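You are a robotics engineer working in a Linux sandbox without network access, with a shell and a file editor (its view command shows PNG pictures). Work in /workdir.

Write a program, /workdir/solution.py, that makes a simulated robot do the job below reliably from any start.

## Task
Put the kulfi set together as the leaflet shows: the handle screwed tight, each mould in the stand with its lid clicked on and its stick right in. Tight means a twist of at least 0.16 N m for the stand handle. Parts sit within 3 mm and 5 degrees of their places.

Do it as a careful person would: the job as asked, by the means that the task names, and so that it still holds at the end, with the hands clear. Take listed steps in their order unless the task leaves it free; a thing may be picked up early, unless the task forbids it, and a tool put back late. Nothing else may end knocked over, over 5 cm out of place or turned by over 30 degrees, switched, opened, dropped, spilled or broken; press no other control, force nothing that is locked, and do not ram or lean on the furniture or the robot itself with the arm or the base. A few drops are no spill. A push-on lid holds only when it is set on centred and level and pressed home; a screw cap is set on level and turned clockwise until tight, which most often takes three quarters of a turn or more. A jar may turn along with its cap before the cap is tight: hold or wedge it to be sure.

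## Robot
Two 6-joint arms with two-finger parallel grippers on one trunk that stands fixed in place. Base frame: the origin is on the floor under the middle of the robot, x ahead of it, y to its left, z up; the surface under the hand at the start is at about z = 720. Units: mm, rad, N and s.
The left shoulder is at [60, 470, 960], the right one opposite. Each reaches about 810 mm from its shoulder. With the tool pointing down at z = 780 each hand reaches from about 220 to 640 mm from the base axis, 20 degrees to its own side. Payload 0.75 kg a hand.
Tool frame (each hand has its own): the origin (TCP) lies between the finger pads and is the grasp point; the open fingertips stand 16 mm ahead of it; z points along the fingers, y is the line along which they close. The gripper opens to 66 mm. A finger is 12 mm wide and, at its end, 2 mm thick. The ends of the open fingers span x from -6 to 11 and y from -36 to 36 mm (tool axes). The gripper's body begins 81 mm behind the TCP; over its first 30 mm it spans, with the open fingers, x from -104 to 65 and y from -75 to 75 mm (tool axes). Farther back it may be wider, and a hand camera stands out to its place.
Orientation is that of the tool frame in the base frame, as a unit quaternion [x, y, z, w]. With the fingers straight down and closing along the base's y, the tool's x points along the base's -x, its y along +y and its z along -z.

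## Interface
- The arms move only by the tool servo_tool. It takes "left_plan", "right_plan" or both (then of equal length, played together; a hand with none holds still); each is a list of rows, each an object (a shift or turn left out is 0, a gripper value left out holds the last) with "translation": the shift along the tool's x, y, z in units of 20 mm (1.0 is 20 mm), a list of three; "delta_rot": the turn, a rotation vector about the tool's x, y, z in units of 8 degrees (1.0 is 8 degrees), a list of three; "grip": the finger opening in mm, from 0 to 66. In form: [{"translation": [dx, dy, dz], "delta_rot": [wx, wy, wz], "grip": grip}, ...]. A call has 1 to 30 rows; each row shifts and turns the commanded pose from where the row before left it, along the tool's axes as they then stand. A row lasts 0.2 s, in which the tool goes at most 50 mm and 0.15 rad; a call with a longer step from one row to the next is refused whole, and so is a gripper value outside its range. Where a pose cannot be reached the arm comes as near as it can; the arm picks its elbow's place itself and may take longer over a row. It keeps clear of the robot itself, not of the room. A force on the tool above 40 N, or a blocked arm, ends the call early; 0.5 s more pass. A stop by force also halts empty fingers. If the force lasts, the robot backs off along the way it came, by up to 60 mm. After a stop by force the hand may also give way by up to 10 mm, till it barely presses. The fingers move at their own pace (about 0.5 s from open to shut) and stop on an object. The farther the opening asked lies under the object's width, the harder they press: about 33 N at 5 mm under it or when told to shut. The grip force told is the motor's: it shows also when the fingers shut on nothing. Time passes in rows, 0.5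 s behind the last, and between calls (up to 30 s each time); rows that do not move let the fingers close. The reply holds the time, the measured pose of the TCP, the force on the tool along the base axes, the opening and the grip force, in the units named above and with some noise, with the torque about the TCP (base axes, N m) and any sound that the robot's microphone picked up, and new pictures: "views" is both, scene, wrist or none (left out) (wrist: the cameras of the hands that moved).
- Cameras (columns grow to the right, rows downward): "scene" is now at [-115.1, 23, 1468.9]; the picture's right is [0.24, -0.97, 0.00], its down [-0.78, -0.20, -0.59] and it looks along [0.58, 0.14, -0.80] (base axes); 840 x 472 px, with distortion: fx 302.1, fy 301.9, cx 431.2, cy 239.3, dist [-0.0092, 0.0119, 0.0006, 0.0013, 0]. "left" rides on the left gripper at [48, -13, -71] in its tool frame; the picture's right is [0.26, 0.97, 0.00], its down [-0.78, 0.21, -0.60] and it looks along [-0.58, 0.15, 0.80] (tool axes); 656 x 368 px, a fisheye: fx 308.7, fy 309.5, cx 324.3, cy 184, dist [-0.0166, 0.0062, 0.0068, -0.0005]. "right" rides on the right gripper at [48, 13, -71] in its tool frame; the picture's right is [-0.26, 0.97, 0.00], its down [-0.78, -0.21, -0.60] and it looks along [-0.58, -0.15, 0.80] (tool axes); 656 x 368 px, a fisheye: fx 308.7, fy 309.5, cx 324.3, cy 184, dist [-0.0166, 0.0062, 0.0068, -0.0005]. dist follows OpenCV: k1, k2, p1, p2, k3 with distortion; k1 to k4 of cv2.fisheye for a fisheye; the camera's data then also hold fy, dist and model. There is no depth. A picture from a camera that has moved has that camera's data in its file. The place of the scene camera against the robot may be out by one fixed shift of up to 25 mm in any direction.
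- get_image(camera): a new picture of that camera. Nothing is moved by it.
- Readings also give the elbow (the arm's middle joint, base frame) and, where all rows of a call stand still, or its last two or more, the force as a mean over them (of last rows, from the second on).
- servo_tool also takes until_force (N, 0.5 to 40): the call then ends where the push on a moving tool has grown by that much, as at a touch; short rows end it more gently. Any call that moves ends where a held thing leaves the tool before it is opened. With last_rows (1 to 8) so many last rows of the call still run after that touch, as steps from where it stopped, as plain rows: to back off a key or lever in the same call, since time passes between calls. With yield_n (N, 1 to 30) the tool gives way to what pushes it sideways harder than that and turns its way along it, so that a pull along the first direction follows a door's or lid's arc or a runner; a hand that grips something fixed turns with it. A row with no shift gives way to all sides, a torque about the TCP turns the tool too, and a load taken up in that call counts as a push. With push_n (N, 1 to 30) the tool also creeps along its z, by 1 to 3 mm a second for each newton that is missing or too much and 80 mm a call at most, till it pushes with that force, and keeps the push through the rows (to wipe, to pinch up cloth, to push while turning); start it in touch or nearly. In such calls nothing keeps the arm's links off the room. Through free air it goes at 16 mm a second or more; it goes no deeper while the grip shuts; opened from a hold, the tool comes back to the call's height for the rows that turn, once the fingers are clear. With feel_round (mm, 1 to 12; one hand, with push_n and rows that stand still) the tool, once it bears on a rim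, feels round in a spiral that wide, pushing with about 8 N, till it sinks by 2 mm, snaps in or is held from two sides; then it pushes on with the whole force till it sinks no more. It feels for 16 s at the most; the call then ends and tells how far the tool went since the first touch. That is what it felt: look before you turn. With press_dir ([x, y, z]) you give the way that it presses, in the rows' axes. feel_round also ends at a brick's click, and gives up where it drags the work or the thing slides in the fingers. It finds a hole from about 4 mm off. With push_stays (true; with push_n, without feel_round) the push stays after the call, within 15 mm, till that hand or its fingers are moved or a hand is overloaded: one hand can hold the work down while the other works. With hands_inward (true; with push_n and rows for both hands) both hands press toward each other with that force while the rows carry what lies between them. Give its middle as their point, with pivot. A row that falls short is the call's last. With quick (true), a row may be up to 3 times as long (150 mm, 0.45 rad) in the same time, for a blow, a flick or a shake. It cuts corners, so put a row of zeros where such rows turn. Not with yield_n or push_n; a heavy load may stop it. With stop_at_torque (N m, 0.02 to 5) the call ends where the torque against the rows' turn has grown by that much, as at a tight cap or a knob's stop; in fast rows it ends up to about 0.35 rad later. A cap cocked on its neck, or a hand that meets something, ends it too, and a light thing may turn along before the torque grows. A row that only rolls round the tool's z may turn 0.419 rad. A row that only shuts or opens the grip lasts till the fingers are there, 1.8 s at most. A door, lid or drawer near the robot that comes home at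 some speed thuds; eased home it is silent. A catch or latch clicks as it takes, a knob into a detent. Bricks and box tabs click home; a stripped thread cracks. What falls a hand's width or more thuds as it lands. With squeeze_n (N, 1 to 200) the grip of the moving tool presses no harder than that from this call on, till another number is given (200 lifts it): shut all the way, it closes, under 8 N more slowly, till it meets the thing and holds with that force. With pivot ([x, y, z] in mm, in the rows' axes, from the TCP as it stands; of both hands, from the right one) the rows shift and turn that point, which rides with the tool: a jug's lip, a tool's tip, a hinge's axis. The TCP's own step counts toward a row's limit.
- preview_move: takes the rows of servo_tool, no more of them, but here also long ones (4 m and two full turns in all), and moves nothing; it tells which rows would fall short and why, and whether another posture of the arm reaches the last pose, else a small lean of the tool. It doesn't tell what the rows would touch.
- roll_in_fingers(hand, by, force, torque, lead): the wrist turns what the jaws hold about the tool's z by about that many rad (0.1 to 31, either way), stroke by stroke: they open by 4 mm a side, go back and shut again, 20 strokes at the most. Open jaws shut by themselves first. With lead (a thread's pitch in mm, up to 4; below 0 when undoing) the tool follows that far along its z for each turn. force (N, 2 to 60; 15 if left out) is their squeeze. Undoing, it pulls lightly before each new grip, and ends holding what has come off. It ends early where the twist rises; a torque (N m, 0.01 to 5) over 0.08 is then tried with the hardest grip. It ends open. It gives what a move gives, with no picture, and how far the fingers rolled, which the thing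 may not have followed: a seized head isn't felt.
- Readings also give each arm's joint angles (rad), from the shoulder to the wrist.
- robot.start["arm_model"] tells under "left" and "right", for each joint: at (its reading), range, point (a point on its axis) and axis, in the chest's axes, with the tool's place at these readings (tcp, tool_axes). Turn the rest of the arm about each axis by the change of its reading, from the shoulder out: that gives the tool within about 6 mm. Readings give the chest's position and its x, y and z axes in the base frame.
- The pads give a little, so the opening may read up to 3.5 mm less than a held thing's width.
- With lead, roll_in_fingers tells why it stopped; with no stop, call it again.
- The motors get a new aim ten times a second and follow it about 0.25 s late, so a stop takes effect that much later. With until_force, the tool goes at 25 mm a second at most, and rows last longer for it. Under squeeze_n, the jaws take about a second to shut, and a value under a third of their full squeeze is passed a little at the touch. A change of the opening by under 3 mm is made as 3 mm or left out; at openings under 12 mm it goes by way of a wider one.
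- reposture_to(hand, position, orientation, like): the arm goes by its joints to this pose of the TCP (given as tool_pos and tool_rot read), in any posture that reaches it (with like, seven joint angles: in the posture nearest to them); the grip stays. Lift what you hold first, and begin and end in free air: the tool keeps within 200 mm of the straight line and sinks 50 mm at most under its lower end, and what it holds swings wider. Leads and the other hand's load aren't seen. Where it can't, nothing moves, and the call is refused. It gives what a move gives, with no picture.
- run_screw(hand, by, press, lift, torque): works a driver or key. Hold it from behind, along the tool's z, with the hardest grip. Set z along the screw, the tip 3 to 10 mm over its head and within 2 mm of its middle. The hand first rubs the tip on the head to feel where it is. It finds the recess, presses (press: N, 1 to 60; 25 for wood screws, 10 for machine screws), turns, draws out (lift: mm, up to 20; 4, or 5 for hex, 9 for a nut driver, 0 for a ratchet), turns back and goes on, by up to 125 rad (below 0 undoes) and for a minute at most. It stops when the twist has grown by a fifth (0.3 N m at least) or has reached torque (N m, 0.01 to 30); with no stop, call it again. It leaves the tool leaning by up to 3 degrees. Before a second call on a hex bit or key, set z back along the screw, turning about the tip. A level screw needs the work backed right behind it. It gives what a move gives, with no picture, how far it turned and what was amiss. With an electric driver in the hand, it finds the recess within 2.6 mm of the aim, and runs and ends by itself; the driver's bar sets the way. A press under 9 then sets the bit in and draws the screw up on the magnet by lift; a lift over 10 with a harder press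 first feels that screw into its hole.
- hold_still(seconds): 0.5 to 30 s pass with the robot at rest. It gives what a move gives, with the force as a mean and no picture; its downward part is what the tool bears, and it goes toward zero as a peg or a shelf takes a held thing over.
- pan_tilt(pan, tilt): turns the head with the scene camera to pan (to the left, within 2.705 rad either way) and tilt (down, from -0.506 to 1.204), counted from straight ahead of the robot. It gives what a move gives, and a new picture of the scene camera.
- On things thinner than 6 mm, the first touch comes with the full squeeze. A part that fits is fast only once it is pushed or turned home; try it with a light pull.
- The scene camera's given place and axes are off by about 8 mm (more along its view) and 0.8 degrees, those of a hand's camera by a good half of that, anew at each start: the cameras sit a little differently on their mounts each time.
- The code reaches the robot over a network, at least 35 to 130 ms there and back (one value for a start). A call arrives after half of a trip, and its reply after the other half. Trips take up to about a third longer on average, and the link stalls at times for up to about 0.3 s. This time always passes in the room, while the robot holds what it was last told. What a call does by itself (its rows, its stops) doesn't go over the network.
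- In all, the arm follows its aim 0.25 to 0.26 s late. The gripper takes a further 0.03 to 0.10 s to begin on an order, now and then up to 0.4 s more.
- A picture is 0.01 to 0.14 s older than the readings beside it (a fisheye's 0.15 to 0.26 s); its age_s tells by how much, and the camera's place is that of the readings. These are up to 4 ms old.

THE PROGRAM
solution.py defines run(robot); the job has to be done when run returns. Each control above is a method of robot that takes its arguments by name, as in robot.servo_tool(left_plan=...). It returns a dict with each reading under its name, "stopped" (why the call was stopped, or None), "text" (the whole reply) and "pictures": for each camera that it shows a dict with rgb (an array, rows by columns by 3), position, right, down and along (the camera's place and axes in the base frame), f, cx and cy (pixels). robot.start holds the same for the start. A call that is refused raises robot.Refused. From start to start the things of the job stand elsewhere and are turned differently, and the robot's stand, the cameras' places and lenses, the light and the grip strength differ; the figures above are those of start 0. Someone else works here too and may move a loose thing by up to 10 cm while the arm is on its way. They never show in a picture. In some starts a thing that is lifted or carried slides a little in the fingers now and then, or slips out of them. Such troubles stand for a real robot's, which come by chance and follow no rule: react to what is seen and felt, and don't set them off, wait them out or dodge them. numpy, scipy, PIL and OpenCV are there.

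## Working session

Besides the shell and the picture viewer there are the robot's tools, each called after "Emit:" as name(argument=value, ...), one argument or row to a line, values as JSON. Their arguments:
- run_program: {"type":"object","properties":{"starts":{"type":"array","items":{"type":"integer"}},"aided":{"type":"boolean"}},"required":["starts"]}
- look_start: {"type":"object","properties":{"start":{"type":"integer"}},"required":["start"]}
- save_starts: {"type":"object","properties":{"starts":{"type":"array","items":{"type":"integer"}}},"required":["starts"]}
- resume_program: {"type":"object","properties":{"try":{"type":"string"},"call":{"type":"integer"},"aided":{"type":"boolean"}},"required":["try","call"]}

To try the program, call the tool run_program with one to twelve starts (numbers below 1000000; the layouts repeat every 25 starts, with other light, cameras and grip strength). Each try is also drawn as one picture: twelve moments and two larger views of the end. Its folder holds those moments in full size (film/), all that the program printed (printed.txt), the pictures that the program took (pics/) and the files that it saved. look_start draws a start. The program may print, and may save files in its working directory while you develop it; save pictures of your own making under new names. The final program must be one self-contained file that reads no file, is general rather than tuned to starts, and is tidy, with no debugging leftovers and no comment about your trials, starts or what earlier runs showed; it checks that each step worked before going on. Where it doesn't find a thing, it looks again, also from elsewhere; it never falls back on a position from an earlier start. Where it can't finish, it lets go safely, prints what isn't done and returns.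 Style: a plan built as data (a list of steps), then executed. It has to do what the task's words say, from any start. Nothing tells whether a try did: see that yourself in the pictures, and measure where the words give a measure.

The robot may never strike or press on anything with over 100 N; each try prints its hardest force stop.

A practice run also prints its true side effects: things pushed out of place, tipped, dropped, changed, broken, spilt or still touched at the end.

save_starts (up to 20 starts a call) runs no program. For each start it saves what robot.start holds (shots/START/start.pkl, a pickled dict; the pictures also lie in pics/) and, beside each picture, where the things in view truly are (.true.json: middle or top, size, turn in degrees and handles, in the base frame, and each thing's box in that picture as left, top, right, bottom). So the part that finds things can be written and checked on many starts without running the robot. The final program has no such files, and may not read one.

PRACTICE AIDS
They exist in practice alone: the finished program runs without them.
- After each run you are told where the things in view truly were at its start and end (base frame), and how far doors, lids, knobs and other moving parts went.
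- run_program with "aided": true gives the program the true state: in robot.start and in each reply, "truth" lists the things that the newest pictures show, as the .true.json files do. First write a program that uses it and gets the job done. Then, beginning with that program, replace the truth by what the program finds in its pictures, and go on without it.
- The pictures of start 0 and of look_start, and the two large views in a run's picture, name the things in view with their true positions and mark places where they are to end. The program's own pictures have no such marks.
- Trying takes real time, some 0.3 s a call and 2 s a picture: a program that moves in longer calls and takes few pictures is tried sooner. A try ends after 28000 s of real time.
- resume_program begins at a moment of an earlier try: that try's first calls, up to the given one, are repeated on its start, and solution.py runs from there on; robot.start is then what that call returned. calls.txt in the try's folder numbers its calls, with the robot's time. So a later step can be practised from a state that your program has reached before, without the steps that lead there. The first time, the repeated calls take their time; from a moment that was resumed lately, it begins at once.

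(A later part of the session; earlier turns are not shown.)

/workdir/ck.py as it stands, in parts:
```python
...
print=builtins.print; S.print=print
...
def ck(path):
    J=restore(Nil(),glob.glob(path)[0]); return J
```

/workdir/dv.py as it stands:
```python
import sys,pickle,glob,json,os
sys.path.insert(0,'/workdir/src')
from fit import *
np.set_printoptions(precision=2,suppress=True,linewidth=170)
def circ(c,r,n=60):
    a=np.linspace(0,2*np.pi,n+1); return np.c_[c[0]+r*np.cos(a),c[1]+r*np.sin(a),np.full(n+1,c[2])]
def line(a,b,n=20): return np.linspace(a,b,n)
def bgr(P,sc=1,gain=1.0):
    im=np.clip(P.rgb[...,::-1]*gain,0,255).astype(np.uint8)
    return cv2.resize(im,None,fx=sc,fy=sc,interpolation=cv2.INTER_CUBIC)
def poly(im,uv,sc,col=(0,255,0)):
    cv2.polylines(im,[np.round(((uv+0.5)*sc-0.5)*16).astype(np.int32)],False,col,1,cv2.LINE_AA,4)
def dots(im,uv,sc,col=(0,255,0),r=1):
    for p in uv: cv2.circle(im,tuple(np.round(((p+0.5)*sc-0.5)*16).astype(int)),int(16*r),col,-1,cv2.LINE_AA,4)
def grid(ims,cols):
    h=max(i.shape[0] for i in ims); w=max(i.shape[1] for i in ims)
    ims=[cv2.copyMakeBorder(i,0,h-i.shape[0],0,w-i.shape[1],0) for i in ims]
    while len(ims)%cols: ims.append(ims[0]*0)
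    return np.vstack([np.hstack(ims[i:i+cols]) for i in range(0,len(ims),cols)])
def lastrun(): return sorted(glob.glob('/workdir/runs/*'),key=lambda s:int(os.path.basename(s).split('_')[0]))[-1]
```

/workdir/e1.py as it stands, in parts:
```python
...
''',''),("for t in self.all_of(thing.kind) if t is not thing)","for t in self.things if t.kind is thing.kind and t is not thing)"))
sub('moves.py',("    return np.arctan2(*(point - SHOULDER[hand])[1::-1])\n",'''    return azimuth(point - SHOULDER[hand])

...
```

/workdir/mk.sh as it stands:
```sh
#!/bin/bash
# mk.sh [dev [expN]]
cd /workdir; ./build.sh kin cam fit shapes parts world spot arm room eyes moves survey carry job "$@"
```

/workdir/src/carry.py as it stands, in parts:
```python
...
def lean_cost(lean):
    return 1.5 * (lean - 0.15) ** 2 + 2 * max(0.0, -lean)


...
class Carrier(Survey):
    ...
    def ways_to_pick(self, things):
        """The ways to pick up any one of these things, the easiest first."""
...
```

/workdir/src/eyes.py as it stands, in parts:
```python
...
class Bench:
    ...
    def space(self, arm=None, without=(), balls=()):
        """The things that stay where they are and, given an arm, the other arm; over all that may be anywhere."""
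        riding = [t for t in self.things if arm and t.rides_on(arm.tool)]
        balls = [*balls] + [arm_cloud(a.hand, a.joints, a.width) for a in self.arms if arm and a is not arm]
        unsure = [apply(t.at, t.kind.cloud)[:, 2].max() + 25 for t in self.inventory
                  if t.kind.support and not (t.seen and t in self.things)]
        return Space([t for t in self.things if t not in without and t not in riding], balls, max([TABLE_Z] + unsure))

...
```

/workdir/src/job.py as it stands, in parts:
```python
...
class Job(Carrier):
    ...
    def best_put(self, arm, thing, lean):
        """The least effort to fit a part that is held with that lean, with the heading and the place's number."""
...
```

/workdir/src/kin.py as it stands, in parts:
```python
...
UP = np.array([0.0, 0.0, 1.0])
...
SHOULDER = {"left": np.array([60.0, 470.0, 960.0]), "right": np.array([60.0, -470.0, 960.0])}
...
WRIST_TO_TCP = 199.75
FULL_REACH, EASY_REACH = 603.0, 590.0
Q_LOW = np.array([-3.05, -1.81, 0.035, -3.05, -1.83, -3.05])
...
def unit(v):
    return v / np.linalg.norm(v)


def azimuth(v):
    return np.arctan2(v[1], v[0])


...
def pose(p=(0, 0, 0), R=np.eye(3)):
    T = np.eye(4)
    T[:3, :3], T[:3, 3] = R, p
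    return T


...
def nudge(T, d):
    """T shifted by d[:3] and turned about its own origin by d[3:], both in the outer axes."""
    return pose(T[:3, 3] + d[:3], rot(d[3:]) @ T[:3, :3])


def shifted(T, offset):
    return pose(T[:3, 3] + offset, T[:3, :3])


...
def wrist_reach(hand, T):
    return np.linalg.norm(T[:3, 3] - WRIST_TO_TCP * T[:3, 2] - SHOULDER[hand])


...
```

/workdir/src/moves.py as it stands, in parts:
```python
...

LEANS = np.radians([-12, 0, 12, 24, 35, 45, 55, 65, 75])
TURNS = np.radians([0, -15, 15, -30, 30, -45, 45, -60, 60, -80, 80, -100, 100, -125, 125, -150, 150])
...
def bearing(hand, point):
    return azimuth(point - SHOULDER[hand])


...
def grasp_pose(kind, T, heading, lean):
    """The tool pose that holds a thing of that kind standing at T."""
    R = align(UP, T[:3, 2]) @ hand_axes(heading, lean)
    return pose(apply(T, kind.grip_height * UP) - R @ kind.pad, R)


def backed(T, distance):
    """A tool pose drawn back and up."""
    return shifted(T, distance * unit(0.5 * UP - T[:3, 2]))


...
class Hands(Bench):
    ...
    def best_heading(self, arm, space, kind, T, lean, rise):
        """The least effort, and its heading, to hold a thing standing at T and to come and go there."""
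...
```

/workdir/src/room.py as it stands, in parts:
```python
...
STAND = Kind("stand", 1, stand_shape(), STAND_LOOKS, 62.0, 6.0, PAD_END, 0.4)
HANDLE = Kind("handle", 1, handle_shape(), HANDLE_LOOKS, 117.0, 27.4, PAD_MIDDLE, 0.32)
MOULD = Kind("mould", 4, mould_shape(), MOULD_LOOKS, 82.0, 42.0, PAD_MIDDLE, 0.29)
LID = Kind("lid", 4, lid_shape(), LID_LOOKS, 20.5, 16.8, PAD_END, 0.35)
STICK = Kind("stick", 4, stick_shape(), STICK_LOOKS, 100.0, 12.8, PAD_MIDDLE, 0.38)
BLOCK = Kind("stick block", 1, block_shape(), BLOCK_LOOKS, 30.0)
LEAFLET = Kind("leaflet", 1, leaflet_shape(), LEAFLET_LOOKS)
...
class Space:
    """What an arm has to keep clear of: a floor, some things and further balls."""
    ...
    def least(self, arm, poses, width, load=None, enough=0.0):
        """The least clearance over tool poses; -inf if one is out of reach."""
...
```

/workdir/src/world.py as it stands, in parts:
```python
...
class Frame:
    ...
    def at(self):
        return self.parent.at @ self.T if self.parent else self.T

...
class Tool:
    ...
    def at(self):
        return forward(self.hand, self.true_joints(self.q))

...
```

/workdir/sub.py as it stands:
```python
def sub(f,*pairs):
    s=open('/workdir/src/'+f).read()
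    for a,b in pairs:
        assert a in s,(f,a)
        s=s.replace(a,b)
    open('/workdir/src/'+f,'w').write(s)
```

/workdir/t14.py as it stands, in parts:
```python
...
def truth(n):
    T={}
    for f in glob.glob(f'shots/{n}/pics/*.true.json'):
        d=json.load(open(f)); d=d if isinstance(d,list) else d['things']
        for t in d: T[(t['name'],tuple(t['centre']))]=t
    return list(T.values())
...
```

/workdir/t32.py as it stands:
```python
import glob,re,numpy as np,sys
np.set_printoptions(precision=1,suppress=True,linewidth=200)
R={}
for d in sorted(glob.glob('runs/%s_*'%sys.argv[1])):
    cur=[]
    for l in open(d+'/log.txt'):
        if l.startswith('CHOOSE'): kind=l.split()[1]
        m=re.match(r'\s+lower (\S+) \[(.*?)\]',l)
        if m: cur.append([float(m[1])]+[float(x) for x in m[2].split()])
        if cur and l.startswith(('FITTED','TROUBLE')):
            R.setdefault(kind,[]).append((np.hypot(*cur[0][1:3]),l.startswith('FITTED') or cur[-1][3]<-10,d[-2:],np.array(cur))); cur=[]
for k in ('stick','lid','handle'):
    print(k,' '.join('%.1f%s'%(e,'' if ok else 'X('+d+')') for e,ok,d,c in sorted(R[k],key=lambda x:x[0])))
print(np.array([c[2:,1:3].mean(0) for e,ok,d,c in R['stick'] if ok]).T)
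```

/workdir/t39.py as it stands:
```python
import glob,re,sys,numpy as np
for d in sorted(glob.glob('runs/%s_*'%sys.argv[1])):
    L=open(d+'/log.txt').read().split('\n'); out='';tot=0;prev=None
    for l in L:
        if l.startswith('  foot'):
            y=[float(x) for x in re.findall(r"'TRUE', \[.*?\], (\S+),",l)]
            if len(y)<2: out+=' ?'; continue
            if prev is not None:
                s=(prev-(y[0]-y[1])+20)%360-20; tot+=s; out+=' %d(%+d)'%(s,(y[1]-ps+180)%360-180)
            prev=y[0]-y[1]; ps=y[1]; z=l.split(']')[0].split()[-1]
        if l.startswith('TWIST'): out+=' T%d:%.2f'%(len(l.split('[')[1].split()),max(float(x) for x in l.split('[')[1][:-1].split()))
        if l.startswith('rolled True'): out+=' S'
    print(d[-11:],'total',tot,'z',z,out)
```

Emit:
run_program(
  starts=[53,54,55,56,57,58,59,61,62,63,64,65],
  aided=true,
)

```text
start 53: the program ran to its end; ended at 62 s after 29 calls; force stops 0; side effects: none; picture: runs/027_start53/film.png
truly, at the start (base frame, mm): kulfi stand middle [488.0, -33.0, 754.0], turned -125.0 degrees; kulfi mould middle [452.0, 236.0, 765.0], turned -30.0 degrees; kulfi stick middle [614.0, -193.0, 785.0], turned -89.0 degrees; kulfi mould middle [524.0, 328.0, 765.0], turned -165.0 degrees; kulfi stick middle [614.0, -243.0, 785.0], turned -89.0 degrees; kulfi mould middle [443.0, 118.0, 765.0], turned 176.0 degrees; kulfi stick middle [615.0, -293.0, 785.0], turned -89.0 degrees; kulfi mould middle [614.0, 177.0, 765.0], turned 97.0 degrees; kulfi stick middle [613.0, -342.0, 785.0], turned -89.0 degrees; mould lid middle [289.0, -108.0, 731.0], turned -106.0 degrees; mould lid middle [311.0, -251.0, 731.0], turned -120.0 degrees; mould lid middle [362.0, -162.0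, 731.0], turned -72.0 degrees; mould lid middle [447.0, -282.0, 731.0], turned -109.0 degrees; stand handle middle [688.0, 38.0, 785.0], turned -109.0 degrees; stick block middle [614.0, -267.0, 740.0], turned -89.0 degrees
truly, at the end (base frame, mm): kulfi stand middle [488.0, -33.0, 754.0], turned -125.0 degrees; kulfi mould middle [452.0, 236.0, 765.0], turned -30.0 degrees; kulfi stick middle [614.0, -193.0, 785.0], turned -89.0 degrees; kulfi mould middle [524.0, 328.0, 765.0], turned -165.0 degrees; kulfi stick middle [614.0, -243.0, 785.0], turned -89.0 degrees; kulfi mould middle [443.0, 118.0, 765.0], turned 176.0 degrees; kulfi stick middle [615.0, -293.0, 785.0], turned -89.0 degrees; kulfi mould middle [614.0, 177.0, 765.0], turned 97.0 degrees; kulfi stick middle [613.0, -342.0, 785.0], turned -89.0 degrees; mould lid middle [289.0, -108.0, 731.0], turned -106.0 degrees; mould lid middle [311.0, -251.0, 731.0], turned -120.0 degrees; mould lid middle [362.0, -162.0, 731.0], turned -72.0 degrees; mould lid middle [447.0, -282.0, 731.0], turned -109.0 degrees; stand handle middle [688.0, 38.0, 785.0], turned -109.0 degrees
TROUBLE 26 t 52.5 set the handle on the stand: no hand can get at a handle
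TROUBLE 26 t 52.5 set the handle on the stand: no hand can get at a handle
TROUBLE 26 t 52.5 set the handle on the stand: no hand can get at a handle
TROUBLE 26 t 52.5 set the handle on the stand: no hand can get at a handle
TROUBLE 26 t 52.5 set the handle on the stand: no hand can get at a handle
TROUBLE 26 t 52.5 set the handle on the stand: no hand can get at a handle
TROUBLE 26 t 52.5 set the handle on the stand: no hand can get at a handle

start 54: the program ran to its end; ended at 992 s after 631 calls; force stops 0; side effects: none; picture: runs/027_start54/film.png
truly, at the start (base frame, mm): kulfi stand middle [482.0, -86.0, 754.0], turned -14.0 degrees; kulfi mould middle [339.0, 42.0, 765.0], turned -82.0 degrees; kulfi stick middle [456.0, -327.0, 785.0], turned -69.0 degrees; kulfi mould middle [385.0, 113.0, 765.0], turned -163.0 degrees; kulfi stick middle [474.0, -373.0, 785.0], turned -69.0 degrees; kulfi mould middle [508.0, 40.0, 765.0], turned -169.0 degrees; kulfi stick middle [491.0, -420.0, 785.0], turned -69.0 degrees; kulfi mould middle [566.0, 137.0, 765.0], turned 55.0 degrees; kulfi stick middle [507.0, -467.0, 785.0], turned -69.0 degrees; mould lid middle [279.0, -137.0, 731.0], turned -101.0 degrees; mould lid middle [295.0, -302.0, 731.0], turned -78.0 degrees; mould lid middle [460.0, -232.0, 731.0], turned -114.0 degrees; mould lid middle [379.0, -285.0, 731.0], turned -100.0 degrees; stand handle middle [603.0, 37.0, 785.0], turned -118.0 degrees; stick block middle [482.0, -396.0, 740.0], turned -69.0 degrees
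truly, at the end (base frame, mm): kulfi stand middle [345.0, -12.0, 754.0], turned 137.0 degrees; kulfi mould middle [344.0, 47.0, 773.0], turned -155.0 degrees; kulfi stick middle [285.0, -15.0, 811.0], turned -57.0 degrees; kulfi mould middle [405.0, -11.0, 773.0], turned 113.0 degrees; kulfi stick middle [346.0, -72.0, 811.0], turned -44.0 degrees; kulfi mould middle [346.0, -72.0, 773.0], turned -7.0 degrees; kulfi stick middle [344.0, 47.0, 811.0], turned 142.0 degrees; kulfi mould middle [286.0, -14.0, 773.0], turned 127.0 degrees; kulfi stick middle [405.0, -11.0, 811.0], turned 157.0 degrees; mould lid middle [405.0, -11.0, 818.0], turned 0.0 degrees; mould lid middle [346.0, -72.0, 818.0], turned -26.0 degrees; mould lid middle [286.0, -14.0, 818.0], turned -164.0 degrees; mould lid middle [344.0, 47.0, 818.0], turned 158.0 degrees; stand handle middle [345.0, -12.0, 839.0], turned 27.0 degrees; stick block middle [482.0, -395.0, 740.0], turned -69.0 degrees
The kulfi set is put together.

start 55: the program ran to its end; ended at 971 s after 617 calls; force stops 0; side effects: none; picture: runs/027_start55/film.png
truly, at the start (base frame, mm): kulfi stand middle [480.0, -99.0, 754.0], turned 149.0 degrees; kulfi mould middle [328.0, -9.0, 765.0], turned -109.0 degrees; kulfi stick middle [636.0, -157.0, 785.0], turned -99.0 degrees; kulfi mould middle [350.0, 144.0, 765.0], turned -166.0 degrees; kulfi stick middle [629.0, -206.0, 785.0], turned -99.0 degrees; kulfi mould middle [509.0, 68.0, 765.0], turned -60.0 degrees; kulfi stick middle [621.0, -256.0, 785.0], turned -99.0 degrees; kulfi mould middle [452.0, 163.0, 765.0], turned 8.0 degrees; kulfi stick middle [612.0, -304.0, 785.0], turned -99.0 degrees; mould lid middle [314.0, -199.0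, 731.0], turned -90.0 degrees; mould lid middle [297.0, -321.0, 731.0], turned -102.0 degrees; mould lid middle [377.0, -248.0, 731.0], turned -95.0 degrees; mould lid middle [460.0, -351.0, 731.0], turned -91.0 degrees; stand handle middle [544.0, 146.0, 785.0], turned -75.0 degrees; stick block middle [625.0, -229.0, 740.0], turned -99.0 degrees
truly, at the end (base frame, mm): kulfi stand middle [327.0, -60.0, 754.0], turned 103.0 degrees; kulfi mould middle [276.0, -29.0, 773.0], turned 148.0 degrees; kulfi stick middle [276.0, -29.0, 811.0], turned -91.0 degrees; kulfi mould middle [296.0, -110.0, 773.0], turned 20.0 degrees; kulfi stick middle [358.0, -10.0, 811.0], turned 64.0 degrees; kulfi mould middle [358.0, -10.0, 773.0], turned -167.0 degrees; kulfi stick middle [295.0, -110.0, 811.0], turned -10.0 degrees; kulfi mould middle [377.0, -91.0, 773.0], turned -93.0 degrees; kulfi stick middle [378.0, -90.0, 811.0], turned -1.0 degrees; mould lid middle [377.0, -91.0, 818.0], turned 16.0 degrees; mould lid middle [296.0, -110.0, 818.0], turned -74.0 degrees; mould lid middle [276.0, -29.0, 818.0], turned -176.0 degrees; mould lid middle [358.0, -10.0, 818.0], turned 128.0 degrees; stand handle middle [327.0, -60.0, 839.0], turned -157.0 degrees
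The kulfi set is put together.

start 56: the program ran to its end; ended at 934 s after 584 calls; force stops 0; side effects: none; picture: runs/027_start56/film.png
truly, at the start (base frame, mm): kulfi stand middle [509.0, 46.0, 754.0], turned 3.0 degrees; kulfi mould middle [371.0, 112.0, 765.0], turned 13.0 degrees; kulfi stick middle [490.0, -128.0, 785.0], turned -73.0 degrees; kulfi mould middle [392.0, 383.0, 765.0], turned -168.0 degrees; kulfi stick middle [505.0, -176.0, 785.0], turned -73.0 degrees; kulfi mould middle [447.0, 263.0, 765.0], turned -162.0 degrees; kulfi stick middle [519.0, -224.0, 785.0], turned -73.0 degrees; kulfi mould middle [500.0, 369.0, 765.0], turned 129.0 degrees; kulfi stick middle [531.0, -271.0, 785.0], turned -73.0 degrees; mould lid middle [312.0, 28.0, 731.0], turned -94.0 degrees; mould lid middle [244.0, -125.0, 731.0], turned -123.0 degrees; mould lid middle [365.0, -72.0, 731.0], turned -100.0 degrees; mould lid middle [368.0, -154.0, 731.0], turned -81.0 degrees; stand handle middle [522.0, 286.0, 785.0], turned -128.0 degrees; leaflet middle [743.0, 126.0, 853.0], turned -104.0 degrees; stick block middle [511.0, -199.0, 740.0], turned -73.0 degrees
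truly, at the end (base frame, mm): kulfi stand middle [357.0, -34.0, 754.0], turned 63.0 degrees; kulfi mould middle [301.0, -53.0, 773.0], turned 89.0 degrees; kulfi stick middle [301.0, -53.0, 811.0], turned -135.0 degrees; kulfi mould middle [414.0, -16.0, 773.0], turned -28.0 degrees; kulfi stick middle [340.0, 22.0, 811.0], turned 162.0 degrees; kulfi mould middle [339.0, 22.0, 773.0], turned -132.0 degrees; kulfi stick middle [375.0, -90.0, 811.0], turned -38.0 degrees; kulfi mould middle [375.0, -91.0, 773.0], turned -124.0 degrees; kulfi stick middle [414.0, -16.0, 811.0], turned 107.0 degrees; mould lid middle [375.0, -91.0, 818.0], turned 105.0 degrees; mould lid middle [301.0, -53.0, 818.0], turned 71.0 degrees; mould lid middle [414.0, -16.0, 818.0], turned 113.0 degrees; mould lid middle [339.0, 22.0, 818.0], turned 148.0 degrees; stand handle middle [357.0, -34.0, 839.0], turned -82.0 degrees
The kulfi set is put together.

start 57: the program ran to its end; ended at 969 s after 581 calls; force stops 0; side effects: none; picture: runs/027_start57/film.png
truly, at the start (base frame, mm): kulfi stand middle [457.0, -30.0, 754.0], turned -77.0 degrees; kulfi mould middle [414.0, 156.0, 765.0], turned 72.0 degrees; kulfi stick middle [604.0, -166.0, 785.0], turned -98.0 degrees; kulfi mould middle [344.0, 168.0, 765.0], turned -15.0 degrees; kulfi stick middle [597.0, -215.0, 785.0], turned -98.0 degrees; kulfi mould middle [582.0, 155.0, 765.0], turned 43.0 degrees; kulfi stick middle [590.0, -265.0, 785.0], turned -98.0 degrees; kulfi mould middle [393.0, 283.0, 765.0], turned -150.0 degrees; kulfi stick middle [582.0, -313.0, 785.0], turned -98.0 degrees; mould lid middle [341.0, -164.0, 731.0], turned -73.0 degrees; mould lid middle [343.0, -276.0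, 731.0], turned -79.0 degrees; mould lid middle [435.0, -213.0, 731.0], turned -92.0 degrees; mould lid middle [500.0, -301.0, 731.0], turned -80.0 degrees; stand handle middle [590.0, 32.0, 785.0], turned -78.0 degrees; stick block middle [593.0, -239.0, 740.0], turned -98.0 degrees
truly, at the end (base frame, mm): kulfi stand middle [352.0, -26.0, 754.0], turned 132.0 degrees; kulfi mould middle [350.0, -85.0, 773.0], turned -142.0 degrees; kulfi stick middle [292.0, -23.0, 811.0], turned -83.0 degrees; kulfi mould middle [293.0, -23.0, 773.0], turned 32.0 degrees; kulfi stick middle [350.0, -84.0, 811.0], turned -71.0 degrees; kulfi mould middle [412.0, -28.0, 773.0], turned -144.0 degrees; kulfi stick middle [355.0, 34.0, 811.0], turned 97.0 degrees; kulfi mould middle [355.0, 34.0, 773.0], turned 100.0 degrees; kulfi stick middle [412.0, -28.0, 811.0], turned 79.0 degrees; mould lid middle [355.0, 34.0, 818.0], turned 155.0 degrees; mould lid middle [412.0, -28.0, 818.0], turned 67.0 degrees; mould lid middle [350.0, -85.0, 818.0], turned -79.0 degrees; mould lid middle [293.0, -23.0, 818.0], turned -104.0 degrees; stand handle middle [352.0, -26.0, 839.0], turned 146.0 degrees
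The kulfi set is put together.

start 58: the program ran to its end; ended at 977 s after 601 calls; force stops 0; side effects: none; picture: runs/027_start58/film.png
truly, at the start (base frame, mm): kulfi stand middle [451.0, 64.0, 754.0], turned -119.0 degrees; kulfi mould middle [391.0, 223.0, 765.0], turned -103.0 degrees; kulfi stick middle [589.0, -80.0, 785.0], turned -95.0 degrees; kulfi mould middle [385.0, 317.0, 765.0], turned -26.0 degrees; kulfi stick middle [585.0, -130.0, 785.0], turned -95.0 degrees; kulfi mould middle [559.0, 193.0, 765.0], turned -130.0 degrees; kulfi stick middle [580.0, -180.0, 785.0], turned -95.0 degrees; kulfi mould middle [460.0, 215.0, 765.0], turned 98.0 degrees; kulfi stick middle [574.0, -228.0, 785.0], turned -95.0 degrees; mould lid middle [313.0, -77.0, 731.0], turned -137.0 degrees; mould lid middle [289.0, -191.0, 731.0], turned -100.0 degrees; mould lid middle [433.0, -82.0, 731.0], turned -137.0 degrees; mould lid middle [389.0, -223.0, 731.0], turned -117.0 degrees; stand handle middle [630.0, 215.0, 785.0], turned -137.0 degrees; stick block middle [582.0, -153.0, 740.0], turned -95.0 degrees
truly, at the end (base frame, mm): kulfi stand middle [334.0, -67.0, 754.0], turned -78.0 degrees; kulfi mould middle [383.0, -99.0, 773.0], turned 73.0 degrees; kulfi stick middle [382.0, -98.0, 811.0], turned -53.0 degrees; kulfi mould middle [366.0, -16.0, 773.0], turned -78.0 degrees; kulfi stick middle [301.0, -117.0, 811.0], turned -126.0 degrees; kulfi mould middle [301.0, -116.0, 773.0], turned -92.0 degrees; kulfi stick middle [366.0, -16.0, 811.0], turned 161.0 degrees; kulfi mould middle [283.0, -34.0, 773.0], turned 87.0 degrees; kulfi stick middle [283.0, -34.0, 811.0], turned -171.0 degrees; mould lid middle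 [383.0, -99.0, 818.0], turned 127.0 degrees; mould lid middle [301.0, -116.0, 818.0], turned 167.0 degrees; mould lid middle [283.0, -34.0, 818.0], turned 93.0 degrees; mould lid middle [366.0, -16.0, 818.0], turned 77.0 degrees; stand handle middle [334.0, -67.0, 839.0], turned -118.0 degrees
The kulfi set is put together.

start 59: the program ran to its end; ended at 943 s after 608 calls; force stops 0; side effects: none; picture: runs/027_start59/film.png
truly, at the start (base frame, mm): kulfi stand middle [454.0, -2.0, 754.0], turned 69.0 degrees; kulfi mould middle [302.0, 48.0, 765.0], turned -20.0 degrees; kulfi stick middle [604.0, -204.0, 785.0], turned -102.0 degrees; kulfi mould middle [316.0, 309.0, 765.0], turned -141.0 degrees; kulfi stick middle [594.0, -253.0, 785.0], turned -102.0 degrees; kulfi mould middle [317.0, 168.0, 765.0], turned -87.0 degrees; kulfi stick middle [583.0, -302.0, 785.0], turned -102.0 degrees; kulfi mould middle [508.0, 326.0, 765.0], turned -24.0 degrees; kulfi stick middle [571.0, -349.0, 785.0], turned -102.0 degrees; mould lid middle [302.0, -81.0, 731.0], turned -94.0 degrees; mould lid middle [255.0, -192.0, 731.0], turned -100.0 degrees; mould lid middle [421.0, -146.0, 731.0], turned -108.0 degrees; mould lid middle [361.0, -297.0, 731.0], turned -101.0 degrees; stand handle middle [508.0, 188.0, 785.0], turned -85.0 degrees; stick block middle [588.0, -276.0, 740.0], turned -102.0 degrees
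truly, at the end (base frame, mm): kulfi stand middle [323.0, -53.0, 754.0], turned 99.0 degrees; kulfi mould middle [289.0, -102.0, 773.0], turned -11.0 degrees; kulfi stick middle [372.0, -88.0, 811.0], turned -41.0 degrees; kulfi mould middle [372.0, -88.0, 773.0], turned -57.0 degrees; kulfi stick middle [289.0, -102.0, 811.0], turned -119.0 degrees; kulfi mould middle [359.0, -5.0, 773.0], turned 156.0 degrees; kulfi stick middle [359.0, -4.0, 811.0], turned 135.0 degrees; kulfi mould middle [275.0, -18.0, 773.0], turned -33.0 degrees; kulfi stick middle [275.0, -17.0, 811.0], turned -166.0 degrees; mould lid middle [372.0, -88.0, 818.0], turned 168.0 degrees; mould lid middle [359.0, -5.0, 818.0], turned 47.0 degrees; mould lid middle [275.0, -18.0, 818.0], turned 168.0 degrees; mould lid middle [289.0, -102.0, 818.0], turned -93.0 degrees; stand handle middle [323.0, -53.0, 839.0], turned -84.0 degrees
The kulfi set is put together.

start 61: the program ran to its end; ended at 923 s after 567 calls; force stops 0; side effects: none; picture: runs/027_start61/film.png
truly, at the start (base frame, mm): kulfi stand middle [427.0, 50.0, 754.0], turned -16.0 degrees; kulfi mould middle [297.0, 171.0, 765.0], turned -174.0 degrees; kulfi stick middle [690.0, -51.0, 785.0], turned -93.0 degrees; kulfi mould middle [409.0, 226.0, 765.0], turned -62.0 degrees; kulfi stick middle [687.0, -101.0, 785.0], turned -93.0 degrees; kulfi mould middle [593.0, 120.0, 765.0], turned 179.0 degrees; kulfi stick middle [684.0, -151.0, 785.0], turned -93.0 degrees; kulfi mould middle [496.0, 313.0, 765.0], turned -121.0 degrees; kulfi stick middle [679.0, -200.0, 785.0], turned -93.0 degrees; mould lid middle [356.0, -162.0, 731.0], turned -83.0 degrees; mould lid middle [417.0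, -255.0, 731.0], turned -81.0 degrees; mould lid middle [427.0, -121.0, 731.0], turned -103.0 degrees; mould lid middle [511.0, -250.0, 731.0], turned -115.0 degrees; stand handle middle [551.0, 196.0, 785.0], turned -117.0 degrees; stick block middle [685.0, -125.0, 740.0], turned -93.0 degrees
truly, at the end (base frame, mm): kulfi stand middle [354.0, -20.0, 754.0], turned 59.0 degrees; kulfi mould middle [340.0, 38.0, 773.0], turned 112.0 degrees; kulfi stick middle [368.0, -77.0, 811.0], turned 29.0 degrees; kulfi mould middle [412.0, -5.0, 773.0], turned 158.0 degrees; kulfi stick middle [297.0, -34.0, 811.0], turned -163.0 degrees; kulfi mould middle [369.0, -77.0, 773.0], turned -82.0 degrees; kulfi stick middle [412.0, -5.0, 811.0], turned 58.0 degrees; kulfi mould middle [296.0, -35.0, 773.0], turned -133.0 degrees; kulfi stick middle [340.0, 39.0, 811.0], turned 114.0 degrees; mould lid middle [369.0, -77.0, 818.0], turned 59.0 degrees; mould lid middle [340.0, 38.0, 818.0], turned 170.0 degrees; mould lid middle [297.0, -35.0, 818.0], turned -151.0 degrees; mould lid middle [412.0, -5.0, 818.0], turned 70.0 degrees; stand handle middle [354.0, -20.0, 839.0], turned -61.0 degrees
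The kulfi set is put together.

start 62: the program ran to its end; ended at 926 s after 586 calls; force stops 0; side effects: none; picture: runs/027_start62/film.png
truly, at the start (base frame, mm): kulfi stand middle [481.0, 12.0, 754.0], turned -42.0 degrees; kulfi mould middle [309.0, 133.0, 765.0], turned -151.0 degrees; kulfi stick middle [692.0, -137.0, 785.0], turned -90.0 degrees; kulfi mould middle [358.0, 239.0, 765.0], turned -163.0 degrees; kulfi stick middle [693.0, -187.0, 785.0], turned -90.0 degrees; kulfi mould middle [576.0, 225.0, 765.0], turned -107.0 degrees; kulfi stick middle [693.0, -237.0, 785.0], turned -90.0 degrees; kulfi mould middle [499.0, 340.0, 765.0], turned 44.0 degrees; kulfi stick middle [691.0, -286.0, 785.0], turned -90.0 degrees; mould lid middle [317.0, -31.0, 731.0], turned -87.0 degrees; mould lid middle [381.0, -201.0, 731.0], turned -106.0 degrees; mould lid middle [551.0, -143.0, 731.0], turned -75.0 degrees; mould lid middle [481.0, -225.0, 731.0], turned -68.0 degrees; stand handle middle [483.0, 263.0, 785.0], turned -111.0 degrees
truly, at the end (base frame, mm): kulfi stand middle [346.0, -40.0, 754.0], turned -59.0 degrees; kulfi mould middle [288.0, -26.0, 773.0], turned 144.0 degrees; kulfi stick middle [331.0, -98.0, 811.0], turned 44.0 degrees; kulfi mould middle [331.0, -98.0, 773.0], turned -58.0 degrees; kulfi stick middle [287.0, -27.0, 811.0], turned -74.0 degrees; kulfi mould middle [360.0, 18.0, 773.0], turned 159.0 degrees; kulfi stick middle [403.0, -54.0, 811.0], turned 74.0 degrees; kulfi mould middle [403.0, -54.0, 773.0], turned -116.0 degrees; kulfi stick middle [361.0, 18.0, 811.0], turned 126.0 degrees; mould lid middle [288.0, -26.0, 818.0], turned -3.0 degrees; mould lid middle [403.0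, -54.0, 818.0], turned 27.0 degrees; mould lid middle [331.0, -98.0, 818.0], turned -6.0 degrees; mould lid middle [360.0, 18.0, 818.0], turned 123.0 degrees; stand handle middle [346.0, -40.0, 839.0], turned -175.0 degrees
The kulfi set is put together.

start 63: the program ran to its end; ended at 991 s after 623 calls; force stops 0; side effects: none; picture: runs/027_start63/film.png
truly, at the start (base frame, mm): kulfi stand middle [511.0, -18.0, 754.0], turned -149.0 degrees; kulfi mould middle [292.0, 57.0, 765.0], turned -65.0 degrees; kulfi stick middle [522.0, -212.0, 785.0], turned -82.0 degrees; kulfi mould middle [309.0, 370.0, 765.0], turned 164.0 degrees; kulfi stick middle [528.0, -262.0, 785.0], turned -82.0 degrees; kulfi mould middle [491.0, 178.0, 765.0], turned -148.0 degrees; kulfi stick middle [535.0, -311.0, 785.0], turned -82.0 degrees; kulfi mould middle [414.0, 131.0, 765.0], turned 12.0 degrees; kulfi stick middle [540.0, -360.0, 785.0], turned -82.0 degrees; mould lid middle [338.0, -110.0, 731.0], turned -106.0 degrees; mould lid middle [313.0, -184.0, 731.0], turned -86.0 degrees; mould lid middle [419.0, -166.0, 731.0], turned -77.0 degrees; mould lid middle [403.0, -254.0, 731.0], turned -77.0 degrees; stand handle middle [566.0, 209.0, 785.0], turned -56.0 degrees; stick block middle [531.0, -285.0, 740.0], turned -82.0 degrees; leaflet middle [748.0, 116.0, 853.0], turned -89.0 degrees
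truly, at the end (base frame, mm): kulfi stand middle [325.0, -3.0, 754.0], turned 77.0 degrees; kulfi mould middle [294.0, 48.0, 773.0], turned -120.0 degrees; kulfi stick middle [294.0, 49.0, 811.0], turned 134.0 degrees; kulfi mould middle [275.0, -35.0, 773.0], turned 137.0 degrees; kulfi stick middle [376.0, 30.0, 811.0], turned 96.0 degrees; kulfi mould middle [376.0, 29.0, 773.0], turned 80.0 degrees; kulfi stick middle [275.0, -34.0, 811.0], turned -84.0 degrees; kulfi mould middle [356.0, -54.0, 773.0], turned -171.0 degrees; kulfi stick middle [356.0, -54.0, 811.0], turned -12.0 degrees; mould lid middle [356.0, -54.0, 818.0], turned -69.0 degrees; mould lid middle [376.0, 29.0, 818.0], turned 80.0 degrees; mould lid middle [275.0, -35.0, 818.0], turned -52.0 degrees; mould lid middle [294.0, 48.0, 818.0], turned 162.0 degrees; stand handle middle [325.0, -3.0, 839.0], turned -176.0 degrees; stick block middle [531.0, -285.0, 740.0], turned -82.0 degrees
The kulfi set is put together.

start 64: the program ran to its end; ended at 988 s after 595 calls; force stops 0; side effects: none; picture: runs/027_start64/film.png
truly, at the start (base frame, mm): kulfi stand middle [459.0, 73.0, 754.0], turned 154.0 degrees; kulfi mould middle [314.0, 286.0, 765.0], turned 68.0 degrees; kulfi stick middle [506.0, -83.0, 785.0], turned -83.0 degrees; kulfi mould middle [343.0, 402.0, 765.0], turned 143.0 degrees; kulfi stick middle [512.0, -133.0, 785.0], turned -83.0 degrees; kulfi mould middle [306.0, 172.0, 765.0], turned -99.0 degrees; kulfi stick middle [518.0, -182.0, 785.0], turned -83.0 degrees; kulfi mould middle [472.0, 292.0, 765.0], turned 54.0 degrees; kulfi stick middle [522.0, -231.0, 785.0], turned -83.0 degrees; mould lid middle [303.0, -56.0, 731.0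], turned -64.0 degrees; mould lid middle [260.0, -153.0, 731.0], turned -77.0 degrees; mould lid middle [423.0, -78.0, 731.0], turned -108.0 degrees; mould lid middle [366.0, -176.0, 731.0], turned -84.0 degrees; stand handle middle [557.0, 250.0, 785.0], turned -114.0 degrees; stick block middle [515.0, -156.0, 740.0], turned -83.0 degrees; leaflet middle [716.0, 43.0, 853.0], turned -97.0 degrees
truly, at the end (base frame, mm): kulfi stand middle [327.0, 42.0, 754.0], turned 34.0 degrees; kulfi mould middle [385.0, 30.0, 773.0], turned -10.0 degrees; kulfi stick middle [315.0, -17.0, 811.0], turned -74.0 degrees; kulfi mould middle [268.0, 54.0, 773.0], turned -54.0 degrees; kulfi stick middle [385.0, 30.0, 811.0], turned 114.0 degrees; kulfi mould middle [315.0, -16.0, 773.0], turned 110.0 degrees; kulfi stick middle [269.0, 54.0, 811.0], turned -168.0 degrees; kulfi mould middle [338.0, 100.0, 773.0], turned -108.0 degrees; kulfi stick middle [338.0, 100.0, 811.0], turned 111.0 degrees; mould lid middle [315.0, -16.0, 818.0], turned 82.0 degrees; mould lid middle [268.0, 54.0, 818.0], turned 86.0 degrees; mould lid middle [338.0, 100.0, 818.0], turned 101.0 degrees; mould lid middle [385.0, 30.0, 818.0], turned 25.0 degrees; stand handle middle [327.0, 42.0, 839.0], turned 94.0 degrees
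The kulfi set is put together.

start 65: the program ran to its end; ended at 1085 s after 642 calls; force stops 0; side effects: none; picture: runs/027_start65/film.png
truly, at the start (base frame, mm): kulfi stand middle [465.0, -92.0, 754.0], turned -80.0 degrees; kulfi mould middle [304.0, -31.0, 765.0], turned -114.0 degrees; kulfi stick middle [543.0, -269.0, 785.0], turned -76.0 degrees; kulfi mould middle [403.0, 66.0, 765.0], turned -96.0 degrees; kulfi stick middle [555.0, -318.0, 785.0], turned -76.0 degrees; kulfi mould middle [579.0, 32.0, 765.0], turned 1.0 degrees; kulfi stick middle [566.0, -367.0, 785.0], turned -76.0 degrees; kulfi mould middle [577.0, 187.0, 765.0], turned 105.0 degrees; kulfi stick middle [576.0, -415.0, 785.0], turned -76.0 degrees; mould lid middle [277.0, -183.0, 731.0], turned -121.0 degrees; mould lid middle [302.0, -318.0, 731.0], turned -53.0 degrees; mould lid middle [457.0, -224.0, 731.0], turned -104.0 degrees; mould lid middle [392.0, -349.0, 731.0], turned -84.0 degrees; stand handle middle [445.0, 129.0, 785.0], turned -69.0 degrees; stick block middle [560.0, -341.0, 740.0], turned -76.0 degrees
truly, at the end (base frame, mm): kulfi stand middle [327.0, 1.0, 754.0], turned 58.0 degrees; kulfi mould middle [340.0, -57.0, 773.0], turned 45.0 degrees; kulfi stick middle [340.0, -57.0, 811.0], turned -29.0 degrees; kulfi mould middle [385.0, 15.0, 773.0], turned 30.0 degrees; kulfi stick middle [269.0, -13.0, 811.0], turned -45.0 degrees; kulfi mould middle [268.0, -13.0, 773.0], turned 29.0 degrees; kulfi stick middle [313.0, 59.0, 811.0], turned 162.0 degrees; kulfi mould middle [313.0, 59.0, 773.0], turned 95.0 degrees; kulfi stick middle [385.0, 16.0, 811.0], turned 176.0 degrees; mould lid middle [268.0, -13.0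, 818.0], turned 174.0 degrees; mould lid middle [313.0, 59.0, 818.0], turned -169.0 degrees; mould lid middle [340.0, -57.0, 818.0], turned -51.0 degrees; mould lid middle [385.0, 15.0, 818.0], turned 95.0 degrees; stand handle middle [327.0, 1.0, 839.0], turned 40.0 degrees; stick block middle [560.0, -341.0, 740.0], turned -76.0 degrees
TROUBLE 69 t 128.6 set the handle on the stand: the handle does not go in
The kulfi set is put together.
```

```bash
cd /workdir && cp -r src src_ctx7 && cut -c1-220 runs/027_start53/log.txt | head -40; python3 t39.py 027 | cut -c1-150; grep -h "rolled True" runs/027_*/log.txt | cut -c1-24 | tr '\n' ';'; grep -h "rolled False 0.2" runs/027_*/log.txt | cut -c1-24
```

```text
  CHECKPOINT s00 call 2 t 1.9
  spot stand 0 ('TRUE', [488.0, -33.0, 754.0], -125.0, 0, [720.0, 788.0], 'est', [513.2, -42.4, 754.0], 0.0)
  spot handle 0 ('TRUE', [688.0, 38.0, 785.0], -109.0, 0, [720.0, 849.0], 'est', [720.4, 28.8, 784.2], 0.0)
  spot mould 0 ('TRUE', [443.0, 118.0, 765.0], 176.0, 0, [720.0, 810.0], 'est', [470.0, 116.0, 764.8], 0.0)
  spot mould 1 ('TRUE', [452.0, 236.0, 765.0], -30.0, 0, [720.0, 810.0], 'est', [483.3, 238.7, 764.8], 0.0)
  spot mould 2 ('TRUE', [524.0, 328.0, 765.0], -165.0, 0, [720.0, 810.0], 'est', [560.0, 336.0, 764.8], 0.0)
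  spot mould 3 ('TRUE', [614.0, 177.0, 765.0], 97.0, 0, [720.0, 810.0], 'est', [652.0, 176.0, 764.8], 0.0)
  spot lid 0 ('TRUE', [289.0, -108.0, 731.0], -106.0, 0, [720.0, 742.0], 'est', [304.0, -116.0, 731.0], 0.0)
  spot lid 1 ('TRUE', [311.0, -251.0, 731.0], -120.0, 0, [720.0, 742.0], 'est', [322.0, -264.0, 731.0], 0.0)
  spot lid 2 ('TRUE', [362.0, -162.0, 731.0], -72.0, 0, [720.0, 742.0], 'est', [378.0, -174.0, 731.0], 0.0)
  spot lid 3 ('TRUE', [447.0, -282.0, 731.0], -109.0, 0, [720.0, 742.0], 'est', [466.0, -300.0, 731.0], 0.0)
  spot stick 0 ('TRUE', [613.0, -342.0, 785.0], -89.0, 2, [728.0, 842.0], 'est', [643.0, -369.0, 785.0], 0.0)
  spot stick 1 ('TRUE', [615.0, -293.0, 785.0], -89.0, 2, [728.0, 842.0], 'est', [642.0, -316.0, 785.0], 0.0)
  spot stick 2 ('TRUE', [614.0, -193.0, 785.0], -89.0, 2, [728.0, 842.0], 'est', [644.0, -212.0, 785.0], 0.0)
  spot stick 3 ('TRUE', [614.0, -243.0, 785.0], -89.0, 2, [728.0, 842.0], 'est', [644.7, -265.3, 785.0], 0.0)
  spot stick block 0 None
  spot leaflet 0 None
  look 9 right stand n793 s0.61-0.05 x3 | 
  look 10 right stand n789 s0.60-0.02 x3 | 
  look 12 right stand n835 s0.62-0.02 x4 | 
  look 14 right stand n838 s0.67-0.03 x9 | 
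  look 16 left stand n848 s0.57-0.05 x7 | 
  look 18 left stand n821 s0.56-0.03 x5 | 
  look 20 left stand n830 s0.56-0.03 x3 | 
  look 22 left stand n305 s0.68-0.04 x5; handle n131 s0.67-0.09 x5 | 
  look 24 left mould n123 s0.78-0.10 x1 | 
  look 26 right lid n141 s0.79-0.08 x1 | 
  CHECKPOINT s01 call 26 t 52.5
TROUBLE 26 t 52.5 set the handle on the stand: no hand can get at a handle
  CHECKPOINT s00 call 26 t 52.5
  CHECKPOINT s01 call 26 t 52.5
TROUBLE 26 t 52.5 set the handle on the stand: no hand can get at a handle
  CHECKPOINT s00 call 26 t 52.5
  CHECKPOINT s01 call 26 t 52.5
TROUBLE 26 t 52.5 set the handle on the stand: no hand can get at a handle
  CHECKPOINT s00 call 26 t 52.5
  CHECKPOINT s01 call 26 t 52.5
TROUBLE 26 t 52.5 set the handle on the stand: no hand can get at a handle
  CHECKPOINT s00 call 26 t 52.5
  CHECKPOINT s01 call 26 t 52.5
rolled True 0.12 2.98 t ;rolled True 0.28 0.34 t ;rolled True 0.12 3.02 t ;rolled True 0.12 0.12 t ;rolled True 0.23 0.08 t ;rolled True 0.12 3.23 t ;rolled True 0.28 0.22 t ;rolled True 0.12 3.12 t ;rolled True 0.28 0.30 t ;rolled True 0.12 3.40 t ;rolled True 0.28 0.35 t ;rolled True 0.12 3.29 t ;rolled True 0.28 0.29 t ;rolled True 0.12 3.10 t ;rolled True 0.28 0.27 t ;rolled True 0.12 3.49 t ;rolled True 0.28 0.34 t ;rolled True 0.12 2.99 t ;rolled True 0.28 0.43 t ;rolled True 0.12 2.92 t ;rolled True 0.28 0.36 t ;rolled True 0.12 3.00 t ;rolled True 0.12 0.09 t ;rolled True 0.23 0.10 t ;rolled False 0.28 0.54 t
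rolled False 0.28 0.55 tTraceback (most recent call last):
  File "/workdir/t39.py", line 13, in <module>
    print(d[-11:],'total',tot,'z',z,out)
                                  ^
NameError: name 'z' is not defined
```

```bash
cd /workdir && cat ck.py | head -20; cat > t40.py <<'EOF'
import glob,re,sys,numpy as np
np.set_printoptions(precision=2,suppress=True)
R={}
for d in sorted(glob.glob('runs/%s_*'%sys.argv[1])):
    n=0
    for l in open(d+'/log.txt'):
        m=re.match(r'FITTED (\w+) \d \[(.*?)\] \[(.*?)\]',l)
        if m:
            n+=1; R.setdefault((m[1],n>13),[]).append([float(x) for x in (m[2]+' '+m[3]).split()])
for k,v in R.items():
    v=np.array(v); print(k,len(v),'mean',v.mean(0),'sd',v.std(0),'max',np.linalg.norm(v[:,:3],axis=1).max().round(2),np.hypot(v[:,3],v[:,4]).max().round(3))
EOF
python3 t40.py 027; python3 t32.py 027 | head -3
```

```text
import pickle,glob,numpy as np,solution as S,builtins
from solution import *
print=builtins.print; S.print=print
class Nil:
    start={}; Refused=Exception
def ck(path):
    J=restore(Nil(),glob.glob(path)[0]); return J
('handle', False) 11 mean [ 0.   -0.11  0.33  0.    0.  ] sd [0.15 0.22 0.2  0.   0.  ] max 0.82 0.0
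('mould', False) 44 mean [-0.07 -0.01  0.02  0.   -0.  ] sd [0.41 0.45 0.15 0.01 0.01] max 1.15 0.014
('lid', False) 44 mean [-0.04 -0.   -0.06  0.   -0.  ] sd [0.5  0.52 0.2  0.01 0.01] max 1.41 0.02
('stick', False) 44 mean [ 0.02 -0.03 -0.16  0.   -0.  ] sd [0.6  0.58 0.34 0.01 0.01] max 1.96 0.02
('lid', True) 44 mean [-0.01 -0.06 -0.25  0.    0.  ] sd [0.53 0.48 0.19 0.01 0.01] max 1.49 0.022
('stick', True) 44 mean [-0.01 -0.19 -0.06  0.    0.  ] sd [0.7  0.63 0.22 0.   0.01] max 2.07 0.014
('handle', True) 11 mean [-0.07 -0.03  0.39  0.   -0.  ] sd [0.21 0.16 0.2  0.   0.  ] max 0.79 0.01
stick 0.1 0.2 0.2 0.3 0.3 0.4 0.4 0.4 0.4 0.4 0.5 0.6 0.6 0.6 0.7 0.7 0.7 0.7 0.7 0.8 0.8 0.8 0.8 0.8 0.8 0.9 0.9 0.9 0.9 1.0 1.0 1.0 1.0 1.1 1.2 1.2 1.3 1.3 1.4 1.4 1.4 1.5 1.7 2.4
lid 0.0 0.1 0.2 0.2 0.2 0.3 0.3 0.3 0.3 0.4 0.4 0.4 0.4 0.4 0.4 0.4 0.5 0.5 0.6 0.6 0.6 0.6 0.6 0.7 0.7 0.7 0.9 0.9 0.9 1.0 1.0 1.0 1.0 1.0 1.1 1.1 1.2 1.2 1.3 1.3 1.4 1.7 1.7 1.8
handle 0.3 0.3 0.4 0.6 0.6 0.7 0.8 0.8 0.8 0.9 1.1 1.4X(65)
```

```bash
cd /workdir && sed -i 's/tot=0;prev=None/tot=0;prev=None;z=0/' t39.py && python3 t39.py 027 | cut -c1-150; cat > t41.py <<'EOF'
from ck import *
from t14 import truth
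J=ck('runs/027_start53/s01_26.ck')
for t in J.inventory:
    if t.kind in (HANDLE,LEAFLET,BLOCK): print(t.kind.name,t.at[:3,3],np.degrees(azimuth(t.at[:3,0])))
print([ (t['name'],t['centre'],t['yaw'],t.get('size')) for m in (3,28,53) for t in truth(m) if t['name']=='leaflet'])
h=J.handle; sp=J.space(without=[h]); sp2=J.space(without=[h,J.inventory[-1]])
for arm in J.arms:
  for lean in LEANS:
    o=[]
    for hd in bearing(arm.hand,h.at[:3,3])+TURNS[:7]:
        g=grasp_pose(HANDLE,h.at,hd,lean); poses=[g,backed(g,30),backed(g,70),shifted(g,25*UP)]
        if wrist_reach(arm.hand,g)<620: o.append('%d/%.0f/%.0f'%(max(wrist_reach(arm.hand,p) for p in poses),sp.least(arm,poses,47,enough=-99),sp2.least(arm,poses,47,enough=-99)))
    if o: print(arm.hand,round(np.degrees(lean)),o)
EOF
python3 t41.py; grep -h "CHOOSE" runs/023_start28/log.txt | head -2
```

```text
027_start53 total 0 z 0 
027_start54 total 1440.0 z 53.57  315(+0) 315(+0) 315(+0) 315(+0) S 171(+0) S 9(+0)
027_start55 total 1439.0 z 53.29  314(+0) 315(+0) 314(+0) 314(+0) S 174(+0) 8(+0) S 0(+0) S 0(+0)
027_start56 total 1440.0 z 53.08  313(+0) 316(+0) 315(+0) 316(+0) S 173(-1) S 7(+0)
027_start57 total 1440.0 z 53.43  315(+0) 314(+0) 315(+0) 315(+0) S 171(+0) S 10(+0)
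027_start58 total 1440.0 z 53.02  311(-3) 314(-1) 315(+0) 312(-2) S 184(+2) S 4(+0)
027_start59 total 1441.0 z 53.54  315(+0) 315(+0) 315(+0) 315(+0) S 174(+0) S 7(+0)
027_start61 total 1440.0 z 53.45  315(+0) 314(+0) 313(-2) 315(+0) S 177(+1) S 6(+0)
027_start62 total 1440.0 z 53.67  315(+0) 312(-1) 315(+0) 315(+0) S 182(+0) S 1(+0)
027_start63 total 1440.0 z 53.56  316(+0) 314(+0) 315(+0) 313(+0) S 176(+0) S 6(+0)
027_start64 total 1439.0 z 53.37  315(-1) 316(+1) 315(+0) 314(+0) S 171(+0) S 8(+0)
027_start65 total 1440.0 z 53.28  314(+0) 315(+0) 314(+0) 315(+0) S 170(+0) 13(+0) S -1(+0) S 0(+0)
handle [689.28  34.51 717.22] -2.057391976315907e-06
stick block [ 610.75 -273.15  717.26] 88.36363854077786
leaflet [ 742.67 -158.92  717.23] -16.19999846623845
[('leaflet', [843.0, -178.0, 853.0], -105.0, [420.0, 193.0, 265.0])]
left 55 ['598/-inf/-inf', '606/-inf/-inf', '606/-inf/-inf']
left 65 ['582/-inf/-inf', '590/-inf/-inf', '590/-inf/-inf', '613/-inf/-inf', '613/-inf/-inf']
left 75 ['573/-inf/-inf', '582/-inf/-inf', '582/-inf/-inf', '607/-inf/-inf', '607/-inf/-inf']
right 75 ['614/-inf/-inf']
CHOOSE handle left lean 65 pick 4.0 put 3.1
CHOOSE handle left lean 65 pick 4.0 put 3.1
```

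```bash
cd /workdir && python3 - <<'EOF'
from sub import sub
sub('kin.py',("603.0, 590.0","603.0, 596.0"))
sub('moves.py',("[-12, 0, 12, 24, 35, 45, 55, 65, 75]","[-12, 0, 12, 24, 35, 45, 53, 60, 66, 72]"),
('''    """A tool pose drawn back and up."""
    return shifted(T, distance * unit(0.5 * UP - T[:3, 2]))
''','''    """A tool pose drawn back and up; a flat one also gets steeper, which keeps the wrist bent."""
    steeper = np.cross(UP, T[:3, 2]) * max(0.0, T[2, 2] + 0.7) / 60
    return nudge(T, distance * np.r_[unit(0.5 * UP - T[:3, 2]), steeper])
'''))
EOF
./mk.sh dev; cat > t42.py <<'EOF'
from ck import *
J=ck('runs/027_start53/s01_26.ck'); J.spent_sights=[]
w=J.ways_to_pick([J.handle]); print([(x.arm.hand,round(np.degrees(x.lean)),round(x.cost,1),round(J.best_put(x.arm,J.handle,x.lean)[0],1)) for x in w])
sp=Space([]); arm=J.arms[0]
for k,z in ((HANDLE,0),(STICK,8),(MOULD,0),(LID,0),(STAND,0)):
    o=[]
    for s in (200,250,300,700,730,750,760,770,780,790):
        T=pose(np.r_[SHOULDER['left'][:2]+s*np.array([.8,-.6]),720+z])
        c,l=min((J.best_heading(arm,sp,k,T,l,25+27*(k is STICK))[0]+lean_cost(l),l) for l in LEANS); o.append('%d:%.1f@%d'%(s,c,round(np.degrees(l))))
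    print(k.name,*o)
EOF
python3 t42.py; for r in 023_start31 023_start39 024_start38; do grep -A3 "not where it was" runs/$r/log.txt | grep -m2 "spot\|TROUBLE" | cut -c1-150; done
```

```text
[('left', 60, np.float64(3.4), np.float64(1.8)), ('left', 66, np.float64(4.1), np.float64(2.6)), ('left', 72, np.float64(5.1), np.float64(3.8))]
handle 200:0.0@12 250:0.0@0 300:0.0@12 700:1.4@45 730:1.8@45 750:2.5@53 760:3.3@60 770:3.4@60 780:inf@-12 790:inf@-12
stick 200:0.0@0 250:0.0@0 300:0.0@0 700:1.4@45 730:1.8@45 750:2.6@53 760:3.3@60 770:4.3@66 780:inf@-12 790:inf@-12
mould 200:0.0@0 250:0.0@0 300:0.0@0 700:1.4@35 730:1.8@45 750:2.7@53 760:3.7@60 770:inf@-12 780:inf@-12 790:inf@-12
lid 200:1.0@24 250:0.6@-12 300:0.1@0 700:1.3@35 730:3.5@53 750:inf@-12 760:inf@-12 770:inf@-12 780:inf@-12 790:inf@-12
stand 200:0.1@0 250:0.0@0 300:0.0@0 700:1.3@35 730:1.8@45 750:2.8@53 760:3.8@60 770:inf@-12 780:inf@-12 790:inf@-12
TROUBLE 362 t 608.9 click lid 3 on: the lid is not where it was
  spot lid 0.92 ('TRUE', [370.0, -246.0, 731.0], -84.0, 0, [720.0, 742.0], 'est', [372.0, -248.0, 730.0], 0.1)
TROUBLE 279 t 491.2 click lid 1 on: the lid is not where it was
  spot lid 1.00 ('TRUE', [348.0, 9.0, 731.0], -62.0, 0, [720.0, 742.0], 'est', [346.0, 2.0, 730.8], 0.1)
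TROUBLE 181 t 356.7 have the stand within reach: the stand is not where it was
  spot stand 0.82 ('TRUE', [464.0, 32.0, 754.0], -150.0, 0, [720.0, 788.0], 'est', [468.7, 26.6, 752.5], 0.1)
```

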